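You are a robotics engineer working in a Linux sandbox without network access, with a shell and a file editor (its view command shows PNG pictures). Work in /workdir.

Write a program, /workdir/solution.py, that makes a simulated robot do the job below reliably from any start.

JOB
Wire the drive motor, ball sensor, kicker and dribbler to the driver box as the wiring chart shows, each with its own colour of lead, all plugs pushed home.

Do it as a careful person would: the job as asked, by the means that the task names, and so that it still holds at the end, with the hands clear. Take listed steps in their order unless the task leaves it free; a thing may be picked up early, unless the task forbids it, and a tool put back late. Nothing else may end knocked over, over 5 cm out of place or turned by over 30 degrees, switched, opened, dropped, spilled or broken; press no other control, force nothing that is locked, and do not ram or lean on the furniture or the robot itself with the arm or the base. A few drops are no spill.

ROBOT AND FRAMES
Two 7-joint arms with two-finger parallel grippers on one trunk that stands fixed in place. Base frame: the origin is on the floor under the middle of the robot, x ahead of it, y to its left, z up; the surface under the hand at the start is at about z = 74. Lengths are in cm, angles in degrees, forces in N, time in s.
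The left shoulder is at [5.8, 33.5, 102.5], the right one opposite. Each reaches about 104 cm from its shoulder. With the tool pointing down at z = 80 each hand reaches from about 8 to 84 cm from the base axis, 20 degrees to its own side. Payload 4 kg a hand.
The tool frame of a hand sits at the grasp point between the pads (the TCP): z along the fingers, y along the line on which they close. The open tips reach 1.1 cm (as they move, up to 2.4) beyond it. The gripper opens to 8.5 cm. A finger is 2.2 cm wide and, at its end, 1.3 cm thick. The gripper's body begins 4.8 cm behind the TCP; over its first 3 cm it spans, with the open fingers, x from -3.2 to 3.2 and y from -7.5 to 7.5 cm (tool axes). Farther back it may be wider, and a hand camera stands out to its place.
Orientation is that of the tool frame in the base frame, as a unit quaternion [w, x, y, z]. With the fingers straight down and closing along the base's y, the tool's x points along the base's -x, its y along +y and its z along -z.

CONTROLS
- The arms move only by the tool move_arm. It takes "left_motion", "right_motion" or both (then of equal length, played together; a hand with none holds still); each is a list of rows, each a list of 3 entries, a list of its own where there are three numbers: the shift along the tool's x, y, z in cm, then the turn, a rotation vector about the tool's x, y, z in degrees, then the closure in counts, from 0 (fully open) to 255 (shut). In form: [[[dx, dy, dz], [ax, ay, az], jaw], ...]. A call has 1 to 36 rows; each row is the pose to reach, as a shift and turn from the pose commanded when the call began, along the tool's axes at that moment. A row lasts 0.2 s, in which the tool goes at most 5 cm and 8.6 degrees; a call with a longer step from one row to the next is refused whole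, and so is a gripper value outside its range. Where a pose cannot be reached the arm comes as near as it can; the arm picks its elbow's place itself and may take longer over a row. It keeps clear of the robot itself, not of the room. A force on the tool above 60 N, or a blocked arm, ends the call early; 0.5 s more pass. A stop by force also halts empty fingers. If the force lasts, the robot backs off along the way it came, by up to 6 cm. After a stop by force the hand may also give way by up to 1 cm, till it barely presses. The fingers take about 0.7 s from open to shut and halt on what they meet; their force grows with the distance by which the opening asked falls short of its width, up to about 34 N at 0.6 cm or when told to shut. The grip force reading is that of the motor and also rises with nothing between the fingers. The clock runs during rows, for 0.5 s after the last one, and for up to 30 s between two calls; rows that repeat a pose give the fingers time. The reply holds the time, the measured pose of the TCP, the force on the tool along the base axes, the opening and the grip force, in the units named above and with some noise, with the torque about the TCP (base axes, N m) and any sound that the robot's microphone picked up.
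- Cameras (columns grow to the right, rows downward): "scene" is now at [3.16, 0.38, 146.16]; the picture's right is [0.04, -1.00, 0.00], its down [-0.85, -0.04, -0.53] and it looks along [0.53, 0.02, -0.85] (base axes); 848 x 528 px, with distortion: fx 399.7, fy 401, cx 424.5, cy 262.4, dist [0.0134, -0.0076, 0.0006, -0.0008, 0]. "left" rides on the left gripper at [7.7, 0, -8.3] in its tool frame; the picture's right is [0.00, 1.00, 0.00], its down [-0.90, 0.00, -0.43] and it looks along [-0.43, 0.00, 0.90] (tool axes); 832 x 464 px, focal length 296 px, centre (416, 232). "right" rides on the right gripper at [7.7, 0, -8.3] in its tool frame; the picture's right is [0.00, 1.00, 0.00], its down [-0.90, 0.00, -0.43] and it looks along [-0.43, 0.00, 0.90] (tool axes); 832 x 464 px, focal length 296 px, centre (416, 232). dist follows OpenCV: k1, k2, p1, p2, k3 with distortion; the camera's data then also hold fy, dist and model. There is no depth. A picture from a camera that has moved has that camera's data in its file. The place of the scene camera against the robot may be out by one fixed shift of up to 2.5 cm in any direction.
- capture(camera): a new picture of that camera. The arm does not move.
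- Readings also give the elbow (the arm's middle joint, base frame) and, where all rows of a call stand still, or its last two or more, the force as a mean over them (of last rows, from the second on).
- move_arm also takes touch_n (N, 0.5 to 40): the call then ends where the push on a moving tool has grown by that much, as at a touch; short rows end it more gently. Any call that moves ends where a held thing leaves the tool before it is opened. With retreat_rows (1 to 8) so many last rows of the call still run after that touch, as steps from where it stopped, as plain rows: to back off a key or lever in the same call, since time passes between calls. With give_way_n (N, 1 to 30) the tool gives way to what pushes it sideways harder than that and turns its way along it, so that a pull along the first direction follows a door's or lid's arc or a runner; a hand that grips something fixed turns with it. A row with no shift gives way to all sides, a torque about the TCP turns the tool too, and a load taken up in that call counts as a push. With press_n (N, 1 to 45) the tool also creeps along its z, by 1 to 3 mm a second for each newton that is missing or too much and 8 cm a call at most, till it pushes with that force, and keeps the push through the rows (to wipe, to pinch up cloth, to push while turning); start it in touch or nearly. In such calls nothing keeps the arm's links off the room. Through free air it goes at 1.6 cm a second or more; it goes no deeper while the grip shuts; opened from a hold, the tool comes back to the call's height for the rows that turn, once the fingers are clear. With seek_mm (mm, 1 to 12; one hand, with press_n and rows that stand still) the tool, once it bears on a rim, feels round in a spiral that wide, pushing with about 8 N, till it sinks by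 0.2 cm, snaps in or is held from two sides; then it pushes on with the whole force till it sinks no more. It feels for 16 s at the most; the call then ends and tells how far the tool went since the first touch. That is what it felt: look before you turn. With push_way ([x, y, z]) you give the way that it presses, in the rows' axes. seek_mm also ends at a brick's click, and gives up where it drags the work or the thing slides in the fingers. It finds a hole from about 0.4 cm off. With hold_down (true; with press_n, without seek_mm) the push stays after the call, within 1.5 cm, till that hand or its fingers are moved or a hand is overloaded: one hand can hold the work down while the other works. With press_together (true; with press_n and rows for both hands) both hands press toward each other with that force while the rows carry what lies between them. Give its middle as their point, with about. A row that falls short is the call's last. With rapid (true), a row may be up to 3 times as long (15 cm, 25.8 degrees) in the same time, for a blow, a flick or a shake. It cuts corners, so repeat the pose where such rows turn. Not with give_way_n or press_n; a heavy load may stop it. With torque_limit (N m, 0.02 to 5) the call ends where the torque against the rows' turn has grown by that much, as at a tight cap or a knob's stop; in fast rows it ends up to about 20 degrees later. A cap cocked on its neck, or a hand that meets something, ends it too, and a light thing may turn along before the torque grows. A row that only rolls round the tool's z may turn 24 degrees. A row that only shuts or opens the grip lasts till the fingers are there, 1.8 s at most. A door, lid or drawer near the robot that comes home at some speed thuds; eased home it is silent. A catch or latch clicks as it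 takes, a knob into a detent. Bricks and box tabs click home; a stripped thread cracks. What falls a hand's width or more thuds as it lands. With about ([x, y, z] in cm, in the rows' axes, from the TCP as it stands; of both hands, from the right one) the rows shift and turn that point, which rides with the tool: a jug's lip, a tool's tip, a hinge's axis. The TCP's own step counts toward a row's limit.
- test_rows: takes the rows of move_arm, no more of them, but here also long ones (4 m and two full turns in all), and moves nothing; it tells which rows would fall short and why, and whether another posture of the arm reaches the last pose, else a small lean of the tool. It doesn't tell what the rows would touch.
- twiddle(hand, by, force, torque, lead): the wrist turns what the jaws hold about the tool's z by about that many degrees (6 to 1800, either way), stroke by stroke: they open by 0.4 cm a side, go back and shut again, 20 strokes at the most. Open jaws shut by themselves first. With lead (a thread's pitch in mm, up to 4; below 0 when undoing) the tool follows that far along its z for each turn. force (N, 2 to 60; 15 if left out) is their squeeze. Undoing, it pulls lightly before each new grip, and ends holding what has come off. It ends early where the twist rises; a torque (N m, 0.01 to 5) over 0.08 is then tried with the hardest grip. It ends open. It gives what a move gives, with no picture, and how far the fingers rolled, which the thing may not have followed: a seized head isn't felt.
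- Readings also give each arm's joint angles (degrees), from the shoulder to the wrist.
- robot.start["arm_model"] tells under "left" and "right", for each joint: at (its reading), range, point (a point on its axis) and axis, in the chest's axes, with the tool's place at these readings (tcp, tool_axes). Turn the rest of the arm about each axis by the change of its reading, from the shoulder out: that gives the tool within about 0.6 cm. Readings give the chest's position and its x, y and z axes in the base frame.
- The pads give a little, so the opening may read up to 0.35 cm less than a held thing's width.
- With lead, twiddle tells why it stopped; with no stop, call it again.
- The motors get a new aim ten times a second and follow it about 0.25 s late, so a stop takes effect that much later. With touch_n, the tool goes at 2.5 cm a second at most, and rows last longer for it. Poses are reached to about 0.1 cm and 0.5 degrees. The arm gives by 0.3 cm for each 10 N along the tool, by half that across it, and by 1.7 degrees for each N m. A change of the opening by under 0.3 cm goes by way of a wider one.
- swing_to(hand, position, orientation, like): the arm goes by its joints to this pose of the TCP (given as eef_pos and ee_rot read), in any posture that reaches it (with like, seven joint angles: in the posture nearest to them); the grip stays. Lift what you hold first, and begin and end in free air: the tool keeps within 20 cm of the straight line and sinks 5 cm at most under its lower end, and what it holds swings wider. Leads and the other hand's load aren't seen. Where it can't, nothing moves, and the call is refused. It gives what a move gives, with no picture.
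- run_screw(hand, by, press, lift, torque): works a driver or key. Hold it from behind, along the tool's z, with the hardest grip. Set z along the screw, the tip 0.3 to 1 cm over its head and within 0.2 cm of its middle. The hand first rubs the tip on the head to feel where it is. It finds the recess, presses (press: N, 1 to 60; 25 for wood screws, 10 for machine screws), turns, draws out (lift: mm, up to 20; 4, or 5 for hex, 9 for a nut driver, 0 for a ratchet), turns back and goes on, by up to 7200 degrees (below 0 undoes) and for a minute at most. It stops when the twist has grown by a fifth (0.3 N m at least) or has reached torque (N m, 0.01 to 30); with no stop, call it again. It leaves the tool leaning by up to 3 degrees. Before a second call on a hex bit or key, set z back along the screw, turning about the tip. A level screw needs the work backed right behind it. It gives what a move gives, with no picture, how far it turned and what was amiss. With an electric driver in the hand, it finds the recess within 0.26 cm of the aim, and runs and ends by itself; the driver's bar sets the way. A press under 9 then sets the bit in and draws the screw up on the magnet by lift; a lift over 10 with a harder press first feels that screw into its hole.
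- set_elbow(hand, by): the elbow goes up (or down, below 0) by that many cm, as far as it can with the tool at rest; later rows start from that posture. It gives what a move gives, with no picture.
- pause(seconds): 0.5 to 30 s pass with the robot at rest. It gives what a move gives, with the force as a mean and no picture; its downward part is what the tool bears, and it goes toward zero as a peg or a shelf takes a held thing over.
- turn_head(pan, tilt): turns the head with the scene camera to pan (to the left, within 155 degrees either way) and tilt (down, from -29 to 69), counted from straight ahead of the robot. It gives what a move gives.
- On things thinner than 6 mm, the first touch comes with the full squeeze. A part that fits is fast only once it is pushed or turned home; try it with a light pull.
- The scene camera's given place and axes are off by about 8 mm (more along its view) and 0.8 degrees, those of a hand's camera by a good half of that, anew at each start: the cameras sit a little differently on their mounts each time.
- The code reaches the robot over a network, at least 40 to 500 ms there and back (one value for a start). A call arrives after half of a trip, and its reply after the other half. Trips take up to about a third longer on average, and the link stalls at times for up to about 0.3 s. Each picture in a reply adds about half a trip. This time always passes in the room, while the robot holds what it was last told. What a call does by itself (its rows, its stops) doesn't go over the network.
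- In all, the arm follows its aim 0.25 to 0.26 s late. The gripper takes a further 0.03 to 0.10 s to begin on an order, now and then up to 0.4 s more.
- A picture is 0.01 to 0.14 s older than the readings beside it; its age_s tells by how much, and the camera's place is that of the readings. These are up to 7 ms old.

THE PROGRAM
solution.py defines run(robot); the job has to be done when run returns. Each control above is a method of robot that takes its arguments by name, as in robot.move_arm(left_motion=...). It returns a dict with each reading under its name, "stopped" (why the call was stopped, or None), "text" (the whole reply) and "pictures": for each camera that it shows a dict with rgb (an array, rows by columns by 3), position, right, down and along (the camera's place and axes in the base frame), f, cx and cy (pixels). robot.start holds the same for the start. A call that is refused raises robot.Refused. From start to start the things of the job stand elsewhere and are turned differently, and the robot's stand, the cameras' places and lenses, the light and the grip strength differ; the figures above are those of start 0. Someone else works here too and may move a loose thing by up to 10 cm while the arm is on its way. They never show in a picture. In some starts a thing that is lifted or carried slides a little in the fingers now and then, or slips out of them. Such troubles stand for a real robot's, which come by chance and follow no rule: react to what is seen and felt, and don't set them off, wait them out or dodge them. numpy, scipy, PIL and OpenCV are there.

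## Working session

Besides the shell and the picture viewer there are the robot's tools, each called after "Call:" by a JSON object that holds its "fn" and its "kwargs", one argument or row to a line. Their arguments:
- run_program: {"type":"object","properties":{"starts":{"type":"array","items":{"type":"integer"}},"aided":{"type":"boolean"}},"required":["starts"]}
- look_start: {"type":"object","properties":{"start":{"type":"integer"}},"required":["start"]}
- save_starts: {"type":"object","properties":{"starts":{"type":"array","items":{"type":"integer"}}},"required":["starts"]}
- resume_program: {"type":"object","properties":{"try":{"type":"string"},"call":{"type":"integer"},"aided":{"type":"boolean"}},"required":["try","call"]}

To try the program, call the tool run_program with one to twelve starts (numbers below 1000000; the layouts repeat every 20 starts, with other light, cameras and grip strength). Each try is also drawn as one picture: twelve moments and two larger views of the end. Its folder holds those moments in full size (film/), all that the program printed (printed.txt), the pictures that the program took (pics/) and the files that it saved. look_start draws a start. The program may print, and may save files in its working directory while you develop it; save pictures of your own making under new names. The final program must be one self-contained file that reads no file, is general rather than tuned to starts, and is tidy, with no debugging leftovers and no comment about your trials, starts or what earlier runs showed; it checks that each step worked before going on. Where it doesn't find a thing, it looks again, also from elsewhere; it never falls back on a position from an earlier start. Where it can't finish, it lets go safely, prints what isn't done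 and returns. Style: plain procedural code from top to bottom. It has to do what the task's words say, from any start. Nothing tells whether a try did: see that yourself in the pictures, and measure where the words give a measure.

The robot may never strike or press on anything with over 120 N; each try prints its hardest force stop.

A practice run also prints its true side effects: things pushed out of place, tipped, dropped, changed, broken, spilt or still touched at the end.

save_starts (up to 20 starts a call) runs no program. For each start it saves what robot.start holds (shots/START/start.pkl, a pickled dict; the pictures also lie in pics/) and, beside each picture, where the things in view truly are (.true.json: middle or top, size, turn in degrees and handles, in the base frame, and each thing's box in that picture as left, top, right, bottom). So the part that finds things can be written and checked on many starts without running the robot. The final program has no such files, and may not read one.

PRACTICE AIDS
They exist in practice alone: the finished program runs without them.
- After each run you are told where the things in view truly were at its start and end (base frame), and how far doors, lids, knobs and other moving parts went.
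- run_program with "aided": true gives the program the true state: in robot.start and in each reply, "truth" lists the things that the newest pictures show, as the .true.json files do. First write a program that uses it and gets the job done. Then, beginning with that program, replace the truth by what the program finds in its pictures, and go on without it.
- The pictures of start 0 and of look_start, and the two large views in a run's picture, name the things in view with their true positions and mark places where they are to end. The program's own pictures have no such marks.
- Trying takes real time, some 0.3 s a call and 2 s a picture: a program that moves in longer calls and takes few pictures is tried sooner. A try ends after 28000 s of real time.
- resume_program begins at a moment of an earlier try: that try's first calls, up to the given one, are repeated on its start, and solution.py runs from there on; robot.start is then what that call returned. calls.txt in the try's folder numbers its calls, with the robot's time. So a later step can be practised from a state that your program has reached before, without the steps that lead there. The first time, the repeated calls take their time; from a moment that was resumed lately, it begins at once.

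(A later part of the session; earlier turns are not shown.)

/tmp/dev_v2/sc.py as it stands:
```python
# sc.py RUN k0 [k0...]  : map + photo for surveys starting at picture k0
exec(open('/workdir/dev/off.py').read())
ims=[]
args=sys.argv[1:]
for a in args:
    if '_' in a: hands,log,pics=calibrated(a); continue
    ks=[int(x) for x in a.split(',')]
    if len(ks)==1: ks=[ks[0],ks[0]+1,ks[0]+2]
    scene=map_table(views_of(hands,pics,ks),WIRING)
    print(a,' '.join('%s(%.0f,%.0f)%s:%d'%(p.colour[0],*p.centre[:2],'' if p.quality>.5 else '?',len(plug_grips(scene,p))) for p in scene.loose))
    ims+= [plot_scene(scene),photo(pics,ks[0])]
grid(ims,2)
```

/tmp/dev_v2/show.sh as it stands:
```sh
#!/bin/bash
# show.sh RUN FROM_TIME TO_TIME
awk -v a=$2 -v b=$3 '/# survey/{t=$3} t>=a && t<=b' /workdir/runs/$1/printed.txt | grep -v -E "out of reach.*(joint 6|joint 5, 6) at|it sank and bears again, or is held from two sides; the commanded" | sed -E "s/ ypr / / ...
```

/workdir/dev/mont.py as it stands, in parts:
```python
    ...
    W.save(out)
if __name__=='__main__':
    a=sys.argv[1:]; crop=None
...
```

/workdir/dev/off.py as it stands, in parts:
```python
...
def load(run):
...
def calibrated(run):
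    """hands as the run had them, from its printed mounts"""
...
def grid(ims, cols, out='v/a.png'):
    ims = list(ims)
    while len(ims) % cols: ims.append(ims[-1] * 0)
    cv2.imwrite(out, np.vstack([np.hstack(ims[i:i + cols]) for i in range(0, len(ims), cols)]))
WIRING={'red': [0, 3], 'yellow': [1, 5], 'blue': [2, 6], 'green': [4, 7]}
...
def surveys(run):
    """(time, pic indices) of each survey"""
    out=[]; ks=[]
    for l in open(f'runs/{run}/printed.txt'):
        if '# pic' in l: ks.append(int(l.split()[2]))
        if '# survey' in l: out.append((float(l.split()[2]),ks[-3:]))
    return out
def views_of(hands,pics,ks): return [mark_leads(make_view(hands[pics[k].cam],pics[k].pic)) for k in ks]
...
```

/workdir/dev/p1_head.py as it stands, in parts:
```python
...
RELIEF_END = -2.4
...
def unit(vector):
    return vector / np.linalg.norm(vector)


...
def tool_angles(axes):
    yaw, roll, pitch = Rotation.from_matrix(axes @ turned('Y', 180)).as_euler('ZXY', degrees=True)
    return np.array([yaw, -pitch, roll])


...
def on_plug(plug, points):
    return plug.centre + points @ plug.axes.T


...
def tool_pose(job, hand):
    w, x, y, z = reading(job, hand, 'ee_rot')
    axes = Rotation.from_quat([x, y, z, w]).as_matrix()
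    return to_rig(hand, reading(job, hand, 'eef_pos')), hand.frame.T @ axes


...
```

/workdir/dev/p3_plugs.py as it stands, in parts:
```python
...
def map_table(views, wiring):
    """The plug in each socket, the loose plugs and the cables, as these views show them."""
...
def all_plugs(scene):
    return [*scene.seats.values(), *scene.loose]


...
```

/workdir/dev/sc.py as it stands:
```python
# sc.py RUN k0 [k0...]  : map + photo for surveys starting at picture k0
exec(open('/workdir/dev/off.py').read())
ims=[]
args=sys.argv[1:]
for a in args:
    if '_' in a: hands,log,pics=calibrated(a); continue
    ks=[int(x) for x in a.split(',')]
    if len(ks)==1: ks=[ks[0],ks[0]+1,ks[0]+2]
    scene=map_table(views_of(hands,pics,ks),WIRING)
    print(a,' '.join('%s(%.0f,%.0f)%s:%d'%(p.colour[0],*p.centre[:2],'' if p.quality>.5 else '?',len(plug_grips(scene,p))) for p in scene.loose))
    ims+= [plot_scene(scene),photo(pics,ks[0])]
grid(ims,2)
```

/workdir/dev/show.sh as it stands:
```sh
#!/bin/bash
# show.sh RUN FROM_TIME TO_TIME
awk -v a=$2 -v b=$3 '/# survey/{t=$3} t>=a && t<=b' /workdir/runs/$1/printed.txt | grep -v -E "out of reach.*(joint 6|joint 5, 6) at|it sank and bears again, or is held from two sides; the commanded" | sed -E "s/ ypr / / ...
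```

View /workdir/v/a.png

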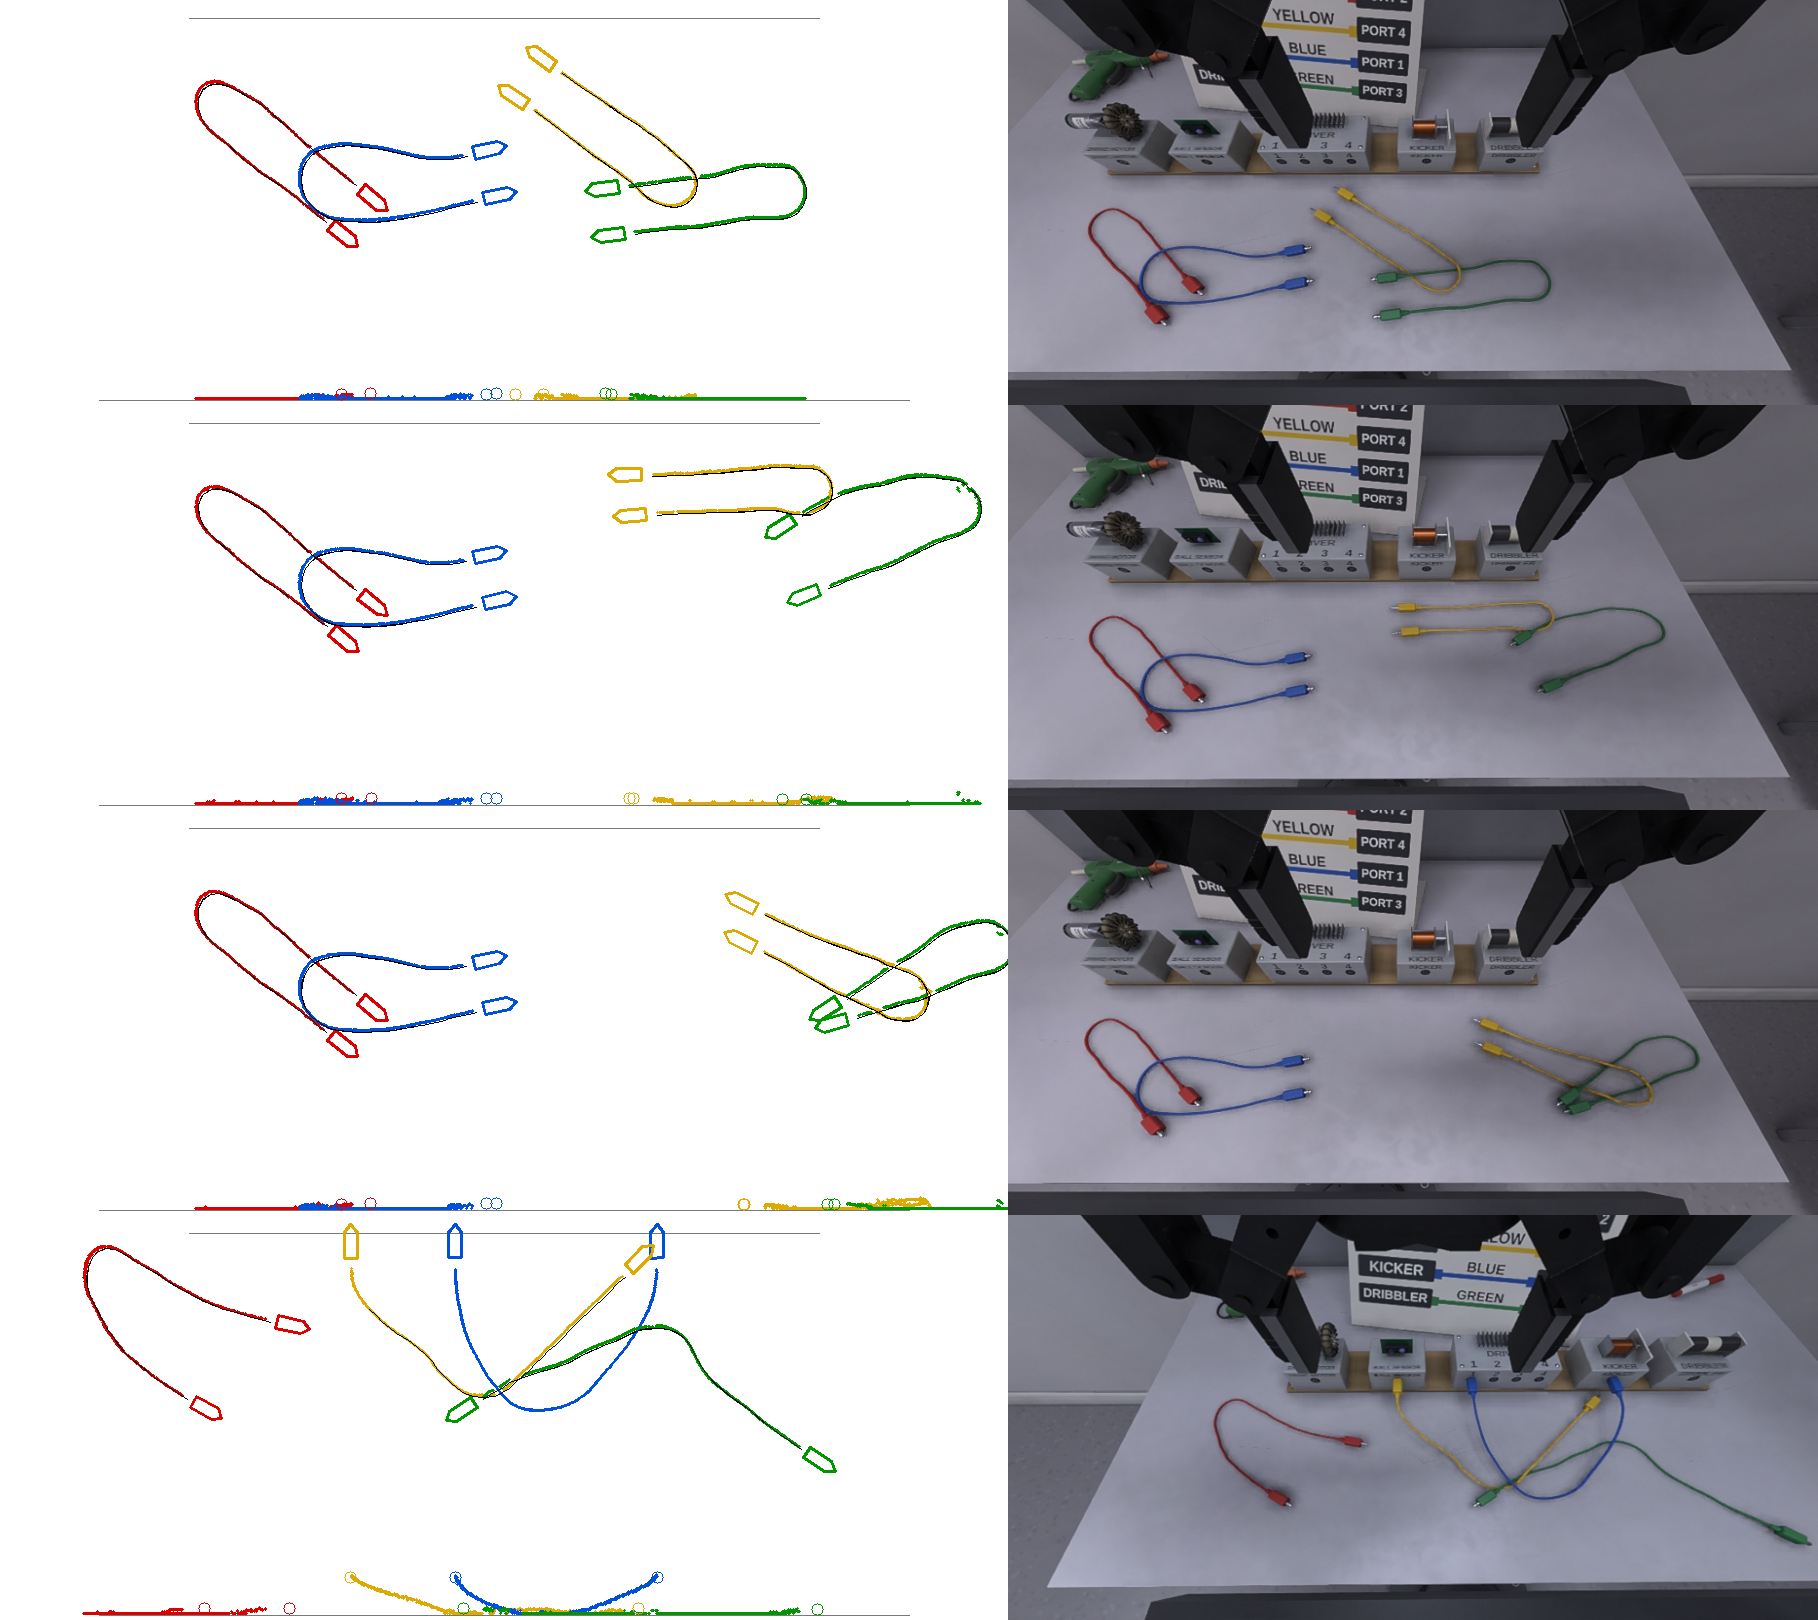

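```bash
cd /workdir; cat dev/pics.py; python3 dev/pics.py 016_start6 49 50 51 52 53 54
```

```text
exec(open('/workdir/dev/off.py').read())
run=sys.argv[1]
start,log,pics=load(run)
ims=[]
for k in sys.argv[2:]:
    im=pics[int(k)].pic['rgb'][::-1,::-1,::-1].copy()
    cv2.putText(im,k,(5,20),0,.7,(255,0,255),2)
    ims.append(im)
grid(ims,2 if len(ims)>1 else 1)
```

View /workdir/v/a.png

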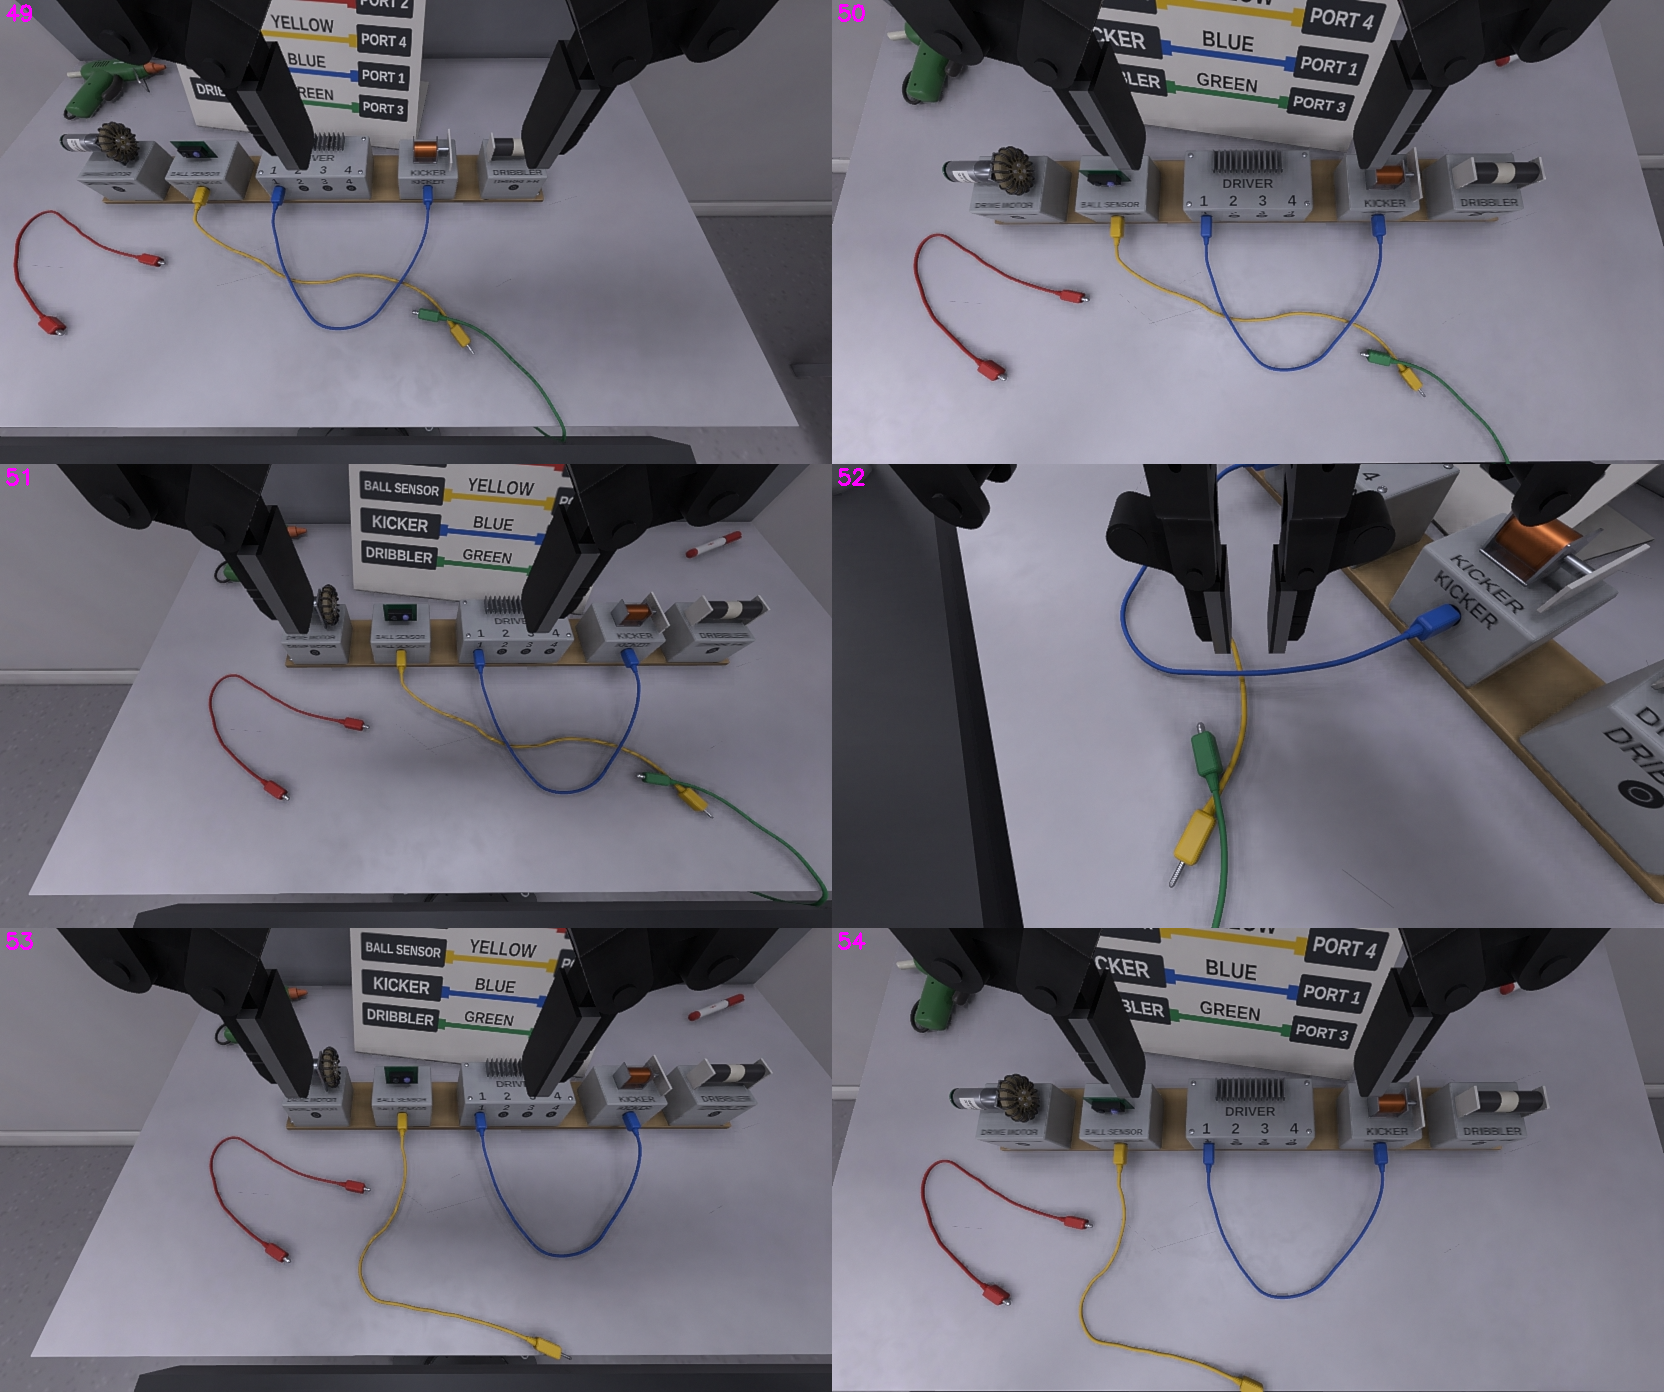

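```bash
cd /workdir; dev/show.sh 016_start14 0 1900 | grep -E "survey|^drag|^plug_in|^push|FAILED|dragged|order|heard: t|yellow \[" | grep -v close | cut -c1-170 | head -90
```

```text
(p15 c59) (p16 c61) (p17 c63)   # survey 158.0 {} 
      yellow [-13.85, -14.47, 0.77] [61.7, -0.5, 0.1] q 0.99 
      yellow [-9.26, -16.93, 0.75] [61.7, -0.1, -0.9] q 0.81 
  # order ['blue', 'yellow', 'red', 'green'] [('yellow', 'green'), ('green', 'yellow')] ['red', 'yellow', 'yellow', 'green', 'green']
drag yellow with the right hand None
  # dragged True [-26.97, -49.99, 4.26] 0.36 [-0.3, 0.8, -0.5]
(p19 c85) (p20 c87) (p21 c89)   # survey 237.5 {} 
      yellow [-19.37, -30.56, 0.81] [80.8, 0.7, -0.7] q 0.88 
      yellow [-22.7, -29.0, 0.76] [65.7, -1.5, -2.7] q 0.86 
  # order ['blue', 'yellow', 'red', 'green'] [('yellow', 'green'), ('green', 'yellow')] ['red', 'green', 'green']
drag red with the right hand None
  # dragged True [-21.21, 37.94, 4.22] 0.35 [0.2, 0.1, 0.2]
(p23 c105) (p24 c107) (p25 c109)   # survey 291.4 {} 
      yellow [-19.39, -30.48, 0.9] [80.7, -0.1, -1.1] q 0.90 
      yellow [-22.72, -28.95, 0.81] [65.8, -1.8, -1.8] q 0.86 
  # order ['blue', 'yellow', 'red', 'green'] [('yellow', 'green'), ('green', 'yellow')] ['green', 'green']
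drag green with the right hand None
  # dragged True [-7.02, -52.03, 4.63] 0.26 [0.7, -0.6, 0.0]
(p27 c129) (p28 c131) (p29 c133)   # survey 359.4 {} 
      yellow [-19.03, -30.89, 0.71] [76.8, -0.3, 1.2] q 0.74 
      yellow [-20.81, -31.71, 0.71] [69.8, 0.6, -4.6] q 0.76 
  # order ['blue', 'yellow', 'red', 'green'] [('green', 'yellow')] []
plug_in blue with the right hand 2
(p33 c158) (p34 c160) (p35 c162)   # survey 427.4 {2: -0.05} 
      yellow [-19.02, -30.86, 0.74] [76.4, 1.1, 2.0] q 0.73 
      yellow [-20.8, -31.66, 0.73] [70.0, 1.3, -5.3] q 0.76 
  # order ['blue', 'yellow', 'red', 'green'] [('green', 'yellow')] []
plug_in blue with the right hand 6
(p39 c188) (p40 c190) (p41 c192)   # survey 498.3 {2: -0.04, 6: -0.03} 
      yellow [-20.82, -31.68, 0.79] [70.1, -0.3, -3.2] q 0.77 
      yellow [-19.03, -30.82, 0.79] [77.0, -0.7, 0.8] q 0.73 
  # order ['yellow', 'red', 'green'] [('green', 'yellow')] []
drag yellow with the right hand None
  # dragged True [-8.78, -39.92, 4.38] 0.33 [0.0, -0.3, -0.2]
(p43 c214) (p44 c216) (p45 c218)   # survey 568.0 {2: -0.06, 6: -0.05} 
      yellow [-8.34, -30.77, 0.7] [92.3, 0.1, 0.9] q 0.59 
      yellow [-9.8, -30.72, 0.75] [89.8, -0.4, -3.0] q 0.52 
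  # order ['yellow', 'red', 'green'] [('yellow', 'green'), ('green', 'yellow')] []
drag yellow with the right hand None
  # dragged True [-27.12, -47.9, 4.24] 0.3 [-0.2, -0.4, 0.7]
(p47 c241) (p48 c243) (p49 c245)   # survey 646.6 {2: -0.05, 6: -0.04} 
      yellow [-16.11, -38.46, 0.73] [48.5, -1.3, -1.6] q 0.66 
      yellow [-16.31, -36.58, 0.71] [39.3, -1.1, 2.9] q 0.55 
  # order ['yellow', 'red', 'green'] [('green', 'yellow')] []
plug_in red with the left hand 0
(p55 c283)   # survey 735.9 {0: -0.04, 2: -0.02, 6: -0.04} 
      yellow [-16.12, -38.42, 0.72] [48.2, -1.3, -0.5] q 0.64 
      yellow [-16.29, -36.07, 1.9] [64.2, 4.1, -0.7] q 0.19 
  # order ['red', 'yellow', 'green'] [('green', 'yellow')] []
plug_in red with the left hand 3
(p61 c318)   # survey 823.3 {0: -0.05, 2: -0.05, 3: -0.06, 6: -0.07} 
      yellow [-16.1, -38.45, 0.68] [47.9, -1.0, -0.5] q 0.64 
      yellow [-16.27, -36.1, 1.84] [64.3, 3.8, -0.2] q 0.17 
  # order ['yellow', 'green'] [('green', 'yellow')] []
plug_in green with the right hand 7
(p65 c352) (p66 c354) (p67 c356)   # survey 910.0 {0: -0.04, 2: -0.06, 3: -0.05, 6: -0.05, 7: -0.03} 
      yellow [-16.06, -38.51, 0.67] [48.4, -0.4, -3.0] q 0.66 
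      yellow [-16.27, -36.59, 0.69] [39.9, -1.4, 1.7] q 0.71 
  # order ['green', 'yellow'] [('green', 'yellow')] []
plug_in green with the right hand 4
(p71 c387) (p72 c389) (p73 c391)   # survey 996.6 {0: -0.03, 2: -0.03, 3: -0.05, 4: -0.03, 6: -0.03, 7: 0.01} 
      yellow [-16.09, -38.52, 0.64] [49.1, -1.0, -2.2] q 0.64 
      yellow [-16.31, -36.59, 0.68] [40.1, -1.4, 2.1] q 0.68
  # order ['yellow'] [] []
drag yellow with the right hand None
  # dragged True [-26.95, -51.97, 4.38] 0.37 [0.4, 0.0, 0.8]
(p75 c416) (p76 c418) (p77 c420)   # survey 1063.6 {0: -0.04, 2: -0.04, 3: -0.04, 4: -0.02, 6: -0.02, 7: 0.01} 
      yellow [-17.05, -40.35, 0.76] [61.8, -0.7, -0.2] q 0.76 
      yellow [-19.11, -40.95, 0.79] [59.0, -1.1, -5.6] q 0.71
  # order ['yellow'] [] []
drag yellow with the right hand None
  # dragged True [-27.06, -51.91, 4.37] 0.35 [0.0, -0.5, -0.6]
(p79 c442) (p80 c444) (p81 c446)   # survey 1133.7 {0: -0.03, 2: -0.03, 3: -0.03, 4: -0.04, 6: -0.04, 7: -0.01} 
      yellow [-19.3, -40.9, 0.72] [46.8, -0.6, 0.6] q 0.64 
      yellow [-18.53, -42.23, 0.76] [50.8, -1.1, 0.8] q 0.54
  # order ['yellow'] [] []
drag yellow with the right hand None
  # dragged True [-7.0, -51.98, 4.23] 0.33 [-0.3, 0.4, 0.6]
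(p83 c470) (p84 c472) (p85 c474)   # survey 1202.4 {0: -0.03, 2: -0.04, 3: -0.03, 4: 0.01, 6: -0.03, 7: 0.01} 
      yellow [-5.48, -40.87, 0.75] [80.7, -0.7, -0.3] q 0.98 
      yellow [-18.76, -38.87, 0.79] [96.5, -1.2, 2.7] q 0.92
  # order ['yellow'] [] []
plug_in yellow with the right hand 5
(p88 c504)   # seat 5 yellow [-1.35, -5.38, 4.25] [-0.3, -0.1, 1.3] q 1.00
(p89 c507) (p90 c509) (p91 c511)   # survey 1293.9 {0: -0.05, 2: -0.06, 3: -0.04, 4: -0.03, 5: -0.04, 6: -0.05, 7: 0.01} 
      yellow [-32.23, -1.01, 1.44] [82.3, 0.5, -1.5] q 0.20
  # order ['yellow'] [] []
drag yellow with the right hand None
  # dragged False [-21.97, -17.84, 5.62] 0.29 [2.6, 2.7, 0.4]
  # FAILED
```

```bash
cd /workdir; python3 dev/sc.py 016_start14 15 19 27 43; cp v/a.png v/b.png;  python3 dev/pics.py 016_start14 83 87 89 92 93 97
```

```text
15 r(-28,9):57 r(-23,9):57 y(-14,-14):57 y(-9,-17):0 b(-6,-3):57 b(-11,-4):57 g(-21,-5):57 g(-16,-3):57
19 r(-28,9):57 r(-23,9):57 y(-19,-31):0 y(-23,-29):0 b(-11,-4):57 b(-6,-3):57 g(-15,-12):57 g(-21,-11):57
27 r(-21,17):57 r(-29,18):57 y(-19,-31):0 y(-21,-32):0 b(-6,-3):55 b(-11,-4):57 g(-23,-34):0 g(-3,-43):57
43 r(-21,17):57 r(-29,18):60 y(-8,-31):0 y(-10,-31):0 g(-3,-42):60 g(-11,-34):0
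```

View /workdir/v/b.png

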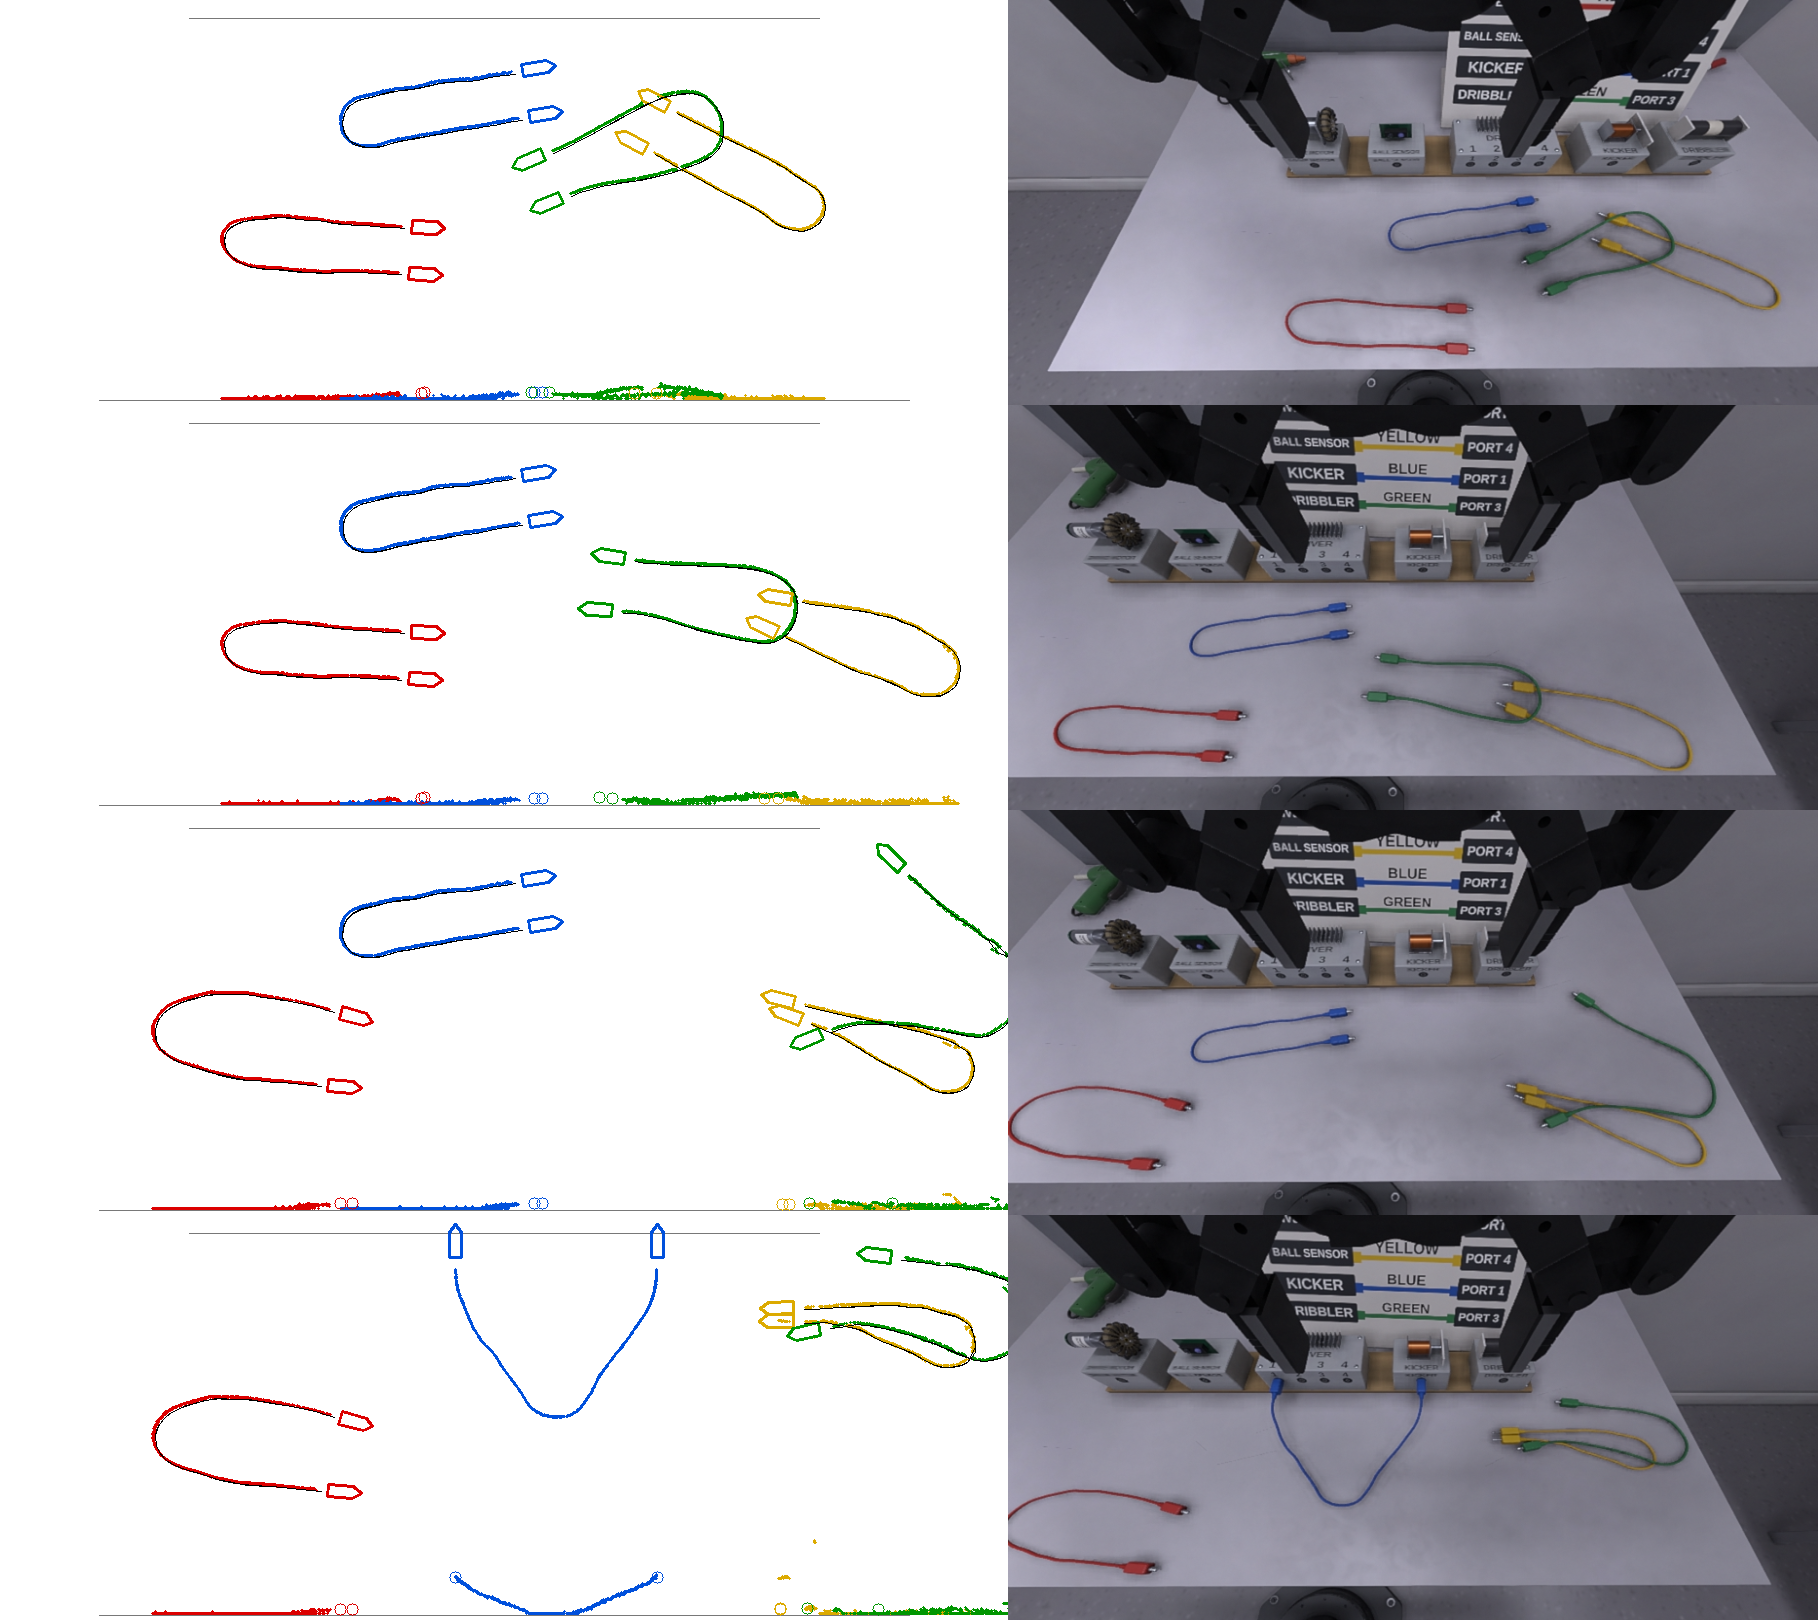

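View /workdir/v/a.png

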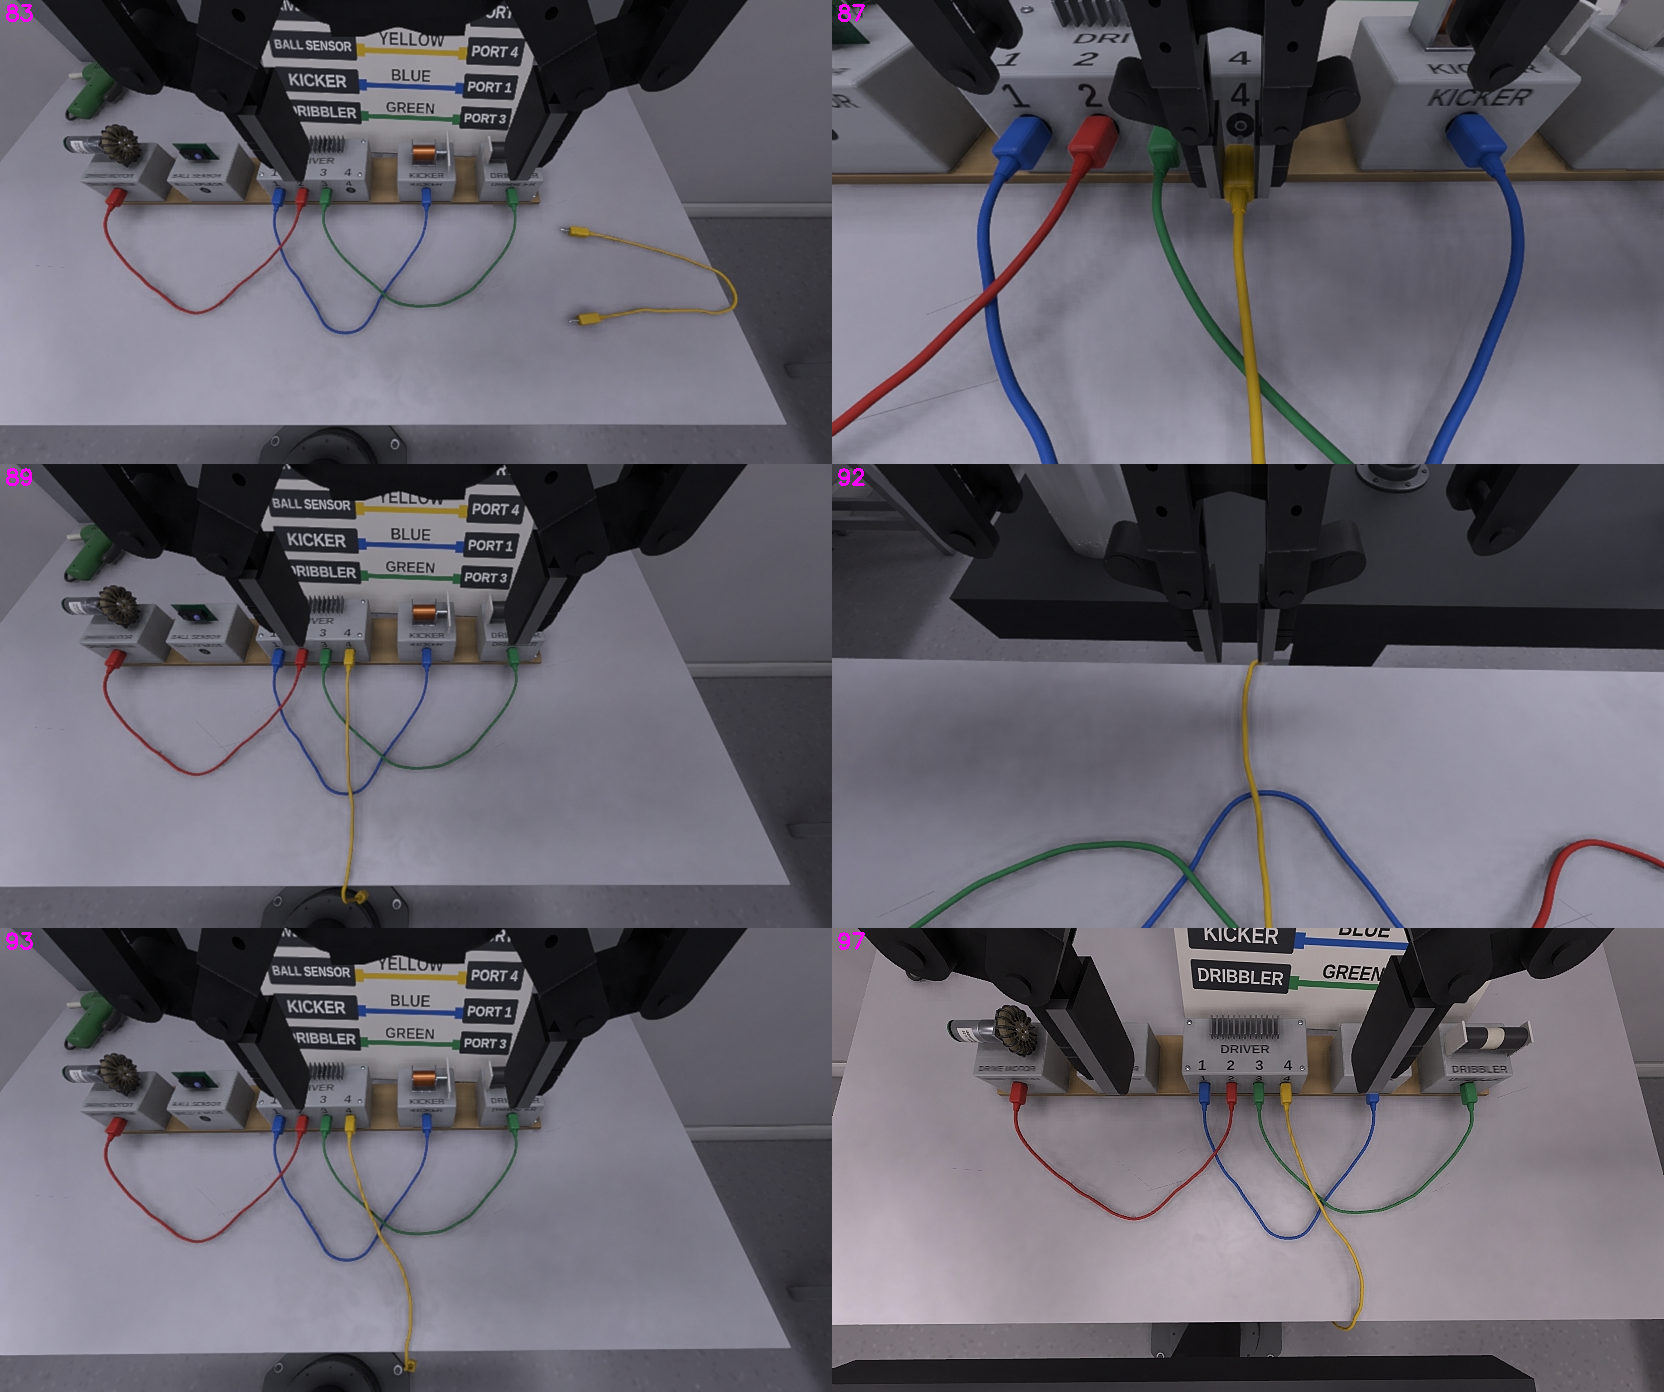

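```bash
cd /workdir; cat > dev/data.py <<'EOF'
# cache the mapped scene of every survey and the hand's path between surveys
exec(open('/workdir/dev/off.py').read())
os.makedirs('/tmp/data',exist_ok=True)
for run in sys.argv[1:]:
    if os.path.exists(f'/tmp/data/{run}.pkl'): continue
    hands,log,pics=calibrated(run); out=[]
    for t,ks in surveys(run):
        if len(ks)<3 or pics[ks[2]].call-pics[ks[0]].call>12: continue
        sc=map_table(views_of(hands,pics,ks),WIRING); sc.views=None
        out.append(SimpleNamespace(t=t,ks=ks,c0=pics[ks[0]].call,c1=pics[ks[2]].call,scene=sc,held=[]))
    for a,b in zip(out,out[1:]):
        for n in range(a.c1,b.c0):
            name,kw,r=log[n]
            if isinstance(r,str) or name!='move_arm': continue
            hn='left' if 'left_motion' in kw else 'right'
            if kw[hn+'_motion'][-1][2]==255:
                job=SimpleNamespace(now=r); p,ax=tool_pose(job,hands[hn])
                prev=next(l[2] for l in log[n-1::-1] if not isinstance(l[2],str) and 'left_eef_pos' in l[2])
                p0,ax0=tool_pose(SimpleNamespace(now=prev),hands[hn])
                rows=[(p0+ax0@np.array(w[0]),ax0@Rotation.from_rotvec(w[1],degrees=True).as_matrix()) for w in kw[hn+'_motion']]
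                if r['stopped']: rows=[]
                a.held+=[(q+A[:,2]*1.9,tool_angles(A)[0],r[hn+'_finger_gap']) for q,A in rows+[(p,ax)]]
    pickle.dump(out,open(f'/tmp/data/{run}.pkl','wb')); print(run,len(out),flush=True)
EOF
(OMP_NUM_THREADS=1 python3 dev/data.py 016_start1 016_start5 016_start6 016_start8 013_start0 013_start1 013_start3 011_start0 011_start2 011_start4 > /tmp/d1.txt 2>&1 &
OMP_NUM_THREADS=1 python3 dev/data.py 016_start10 016_start14 016_start16 016_start19 013_start5 013_start6 013_start9 011_start5 011_start7 > /tmp/d2.txt 2>&1; wait); cat /tmp/d1.txt /tmp/d2.txt
```

```text
016_start1 12
016_start5 14
016_start6 16
016_start8 12
013_start0 11
013_start1 30
013_start3 24
011_start0 11
011_start2 8
011_start4 8
016_start10 14
016_start14 22
016_start16 20
016_start19 16
013_start5 14
013_start6 24
013_start9 20
011_start5 7
011_start7 9
```

```bash
cd /workdir; cat > dev/cases.py <<'EOF'
exec(open('/workdir/dev/off.py').read())
def full_path(plug,balls):
    path, way = [on_plug(plug, RELIEF_END * X)], -plug.axes[:, 0]
    while len(balls) and len(path) < 60:
        offsets = balls[:, :3] - path[-1]
        distance = np.linalg.norm(offsets, axis=1) + 1e-9
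        cost = distance + 5 * (1 - offsets @ way / distance) + 9 * (distance < 1)
        if cost.min() > 3.6: break
        close = np.linalg.norm(offsets - offsets[cost.argmin()], axis=1) < 0.5
        way = unit(offsets[close].mean(0)); path.append(balls[close, :3].mean(0))
    return np.array(path)
def whole(scene,colour):
    ps=[p for p in all_plugs(scene) if p.colour==colour and p.quality>.5]
    if len(ps)<2: return None
    for a,b in (ps,ps[::-1]):
        P=full_path(a,scene.cables[colour]); d=np.linalg.norm(P-on_plug(b,RELIEF_END*X),axis=1)
        k=len(P)-1-np.argmin(d[::-1][:6])
        if d[k]<3 and k>25:
            P=np.r_[[a.centre],P[:k],[on_plug(b,RELIEF_END*X),b.centre]]
            return P,a,b
def resample(P,n):
    s=np.r_[0,np.cumsum(np.linalg.norm(np.diff(P,axis=0),axis=1))]
    return np.array([np.interp(np.linspace(0,s[-1],n),s,c) for c in P.T]).T,s[-1]
def cases():
    out=[]
    for f in sorted(glob.glob('/tmp/data/*.pkl')):
        S=pickle.load(open(f,'rb'))
        for a,b in zip(S,S[1:]):
            H=[h for h in a.held]
            if len(H)<8 or min(h[2] for h in H)<0.08: continue
            g=H[0][0]
            colour=min(a.scene.cables,key=lambda c:np.linalg.norm(np.r_[a.scene.cables[c][:,:2],[[99,99]],*[[p.centre[:2]] for p in all_plugs(a.scene) if p.colour==c]]-g[:2],axis=1).min())
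            W=whole(a.scene,colour)
            if W is None: continue
            P,p,q=W
            if np.linalg.norm(P[-1]-g)<np.linalg.norm(P[0]-g): P,p,q=P[::-1],q,p
            seated_n=sum(s.colour==colour for s in a.scene.seats.values())
            kind='carry' if H[1][2]>1 else 'drag'
            out.append(SimpleNamespace(name=f'{os.path.basename(f)[:-4]}@{a.ks[0]}'.replace('_start','s'),kind=kind,colour=colour,P=P,p=p,q=q,seated=seated_n,H=H,a=a.scene,b=b.scene))
    return out
def draw_case(c,k=3.6,pred=None):
    W,H=int(124*k),int(42*k); im=np.full((H,W,3),255,np.uint8)
    top=lambda p:(int((62-p[1])*k),int((3-p[0])*k))
    cv2.rectangle(im,top((9,59)),top((-32,-59)),(170,170,170)); cv2.line(im,top((0,35)),top((0,-35)),(120,120,120))
    for col,b in c.a.cables.items():
        if col!=c.colour:
            for q in b[::3]: cv2.circle(im,top(q),0,(200,200,200),-1)
    cv2.polylines(im,[np.array([top(q) for q in c.P])],False,(255,120,0),1,cv2.LINE_AA)
    for p in (c.p,c.q): cv2.circle(im,top(p.centre),3,(255,120,0),-1)
    cv2.polylines(im,[np.array([top(h[0]) for h in c.H])],False,(255,0,255),1)
    for q in c.b.cables[c.colour]: cv2.circle(im,top(q),0,(0,0,0),-1)
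    for p in all_plugs(c.b):
        if p.colour==c.colour: cv2.circle(im,top(p.centre),3,(0,0,0),-1 if p.quality>.5 else 1)
    if pred is not None:
        cv2.polylines(im,[np.array([top(q) for q in pred])],False,(0,0,255),1,cv2.LINE_AA)
        for q in pred[[0,-1]]: cv2.circle(im,top(q),3,(0,0,255),1)
    cv2.putText(im,c.name+' '+c.colour,(4,H-4),0,.38,(0,0,0),1,cv2.LINE_AA)
    return im
if __name__=='__main__' and len(sys.argv)>1 and sys.argv[1] in('carry','drag'):
    C=[c for c in cases() if c.kind==sys.argv[1] and c.seated==0]
    print(len(C),np.percentile([resample(c.P,2)[1] for c in C],[10,50,90]))
    a=int(sys.argv[2]); grid([draw_case(c) for c in C[a:a+36]],4)
EOF
python3 dev/cases.py carry 0; cp v/a.png v/b.png; python3 dev/cases.py carry 36
```

```text
62 [47.32 47.51 47.78]
62 [47.32 47.51 47.78]
```

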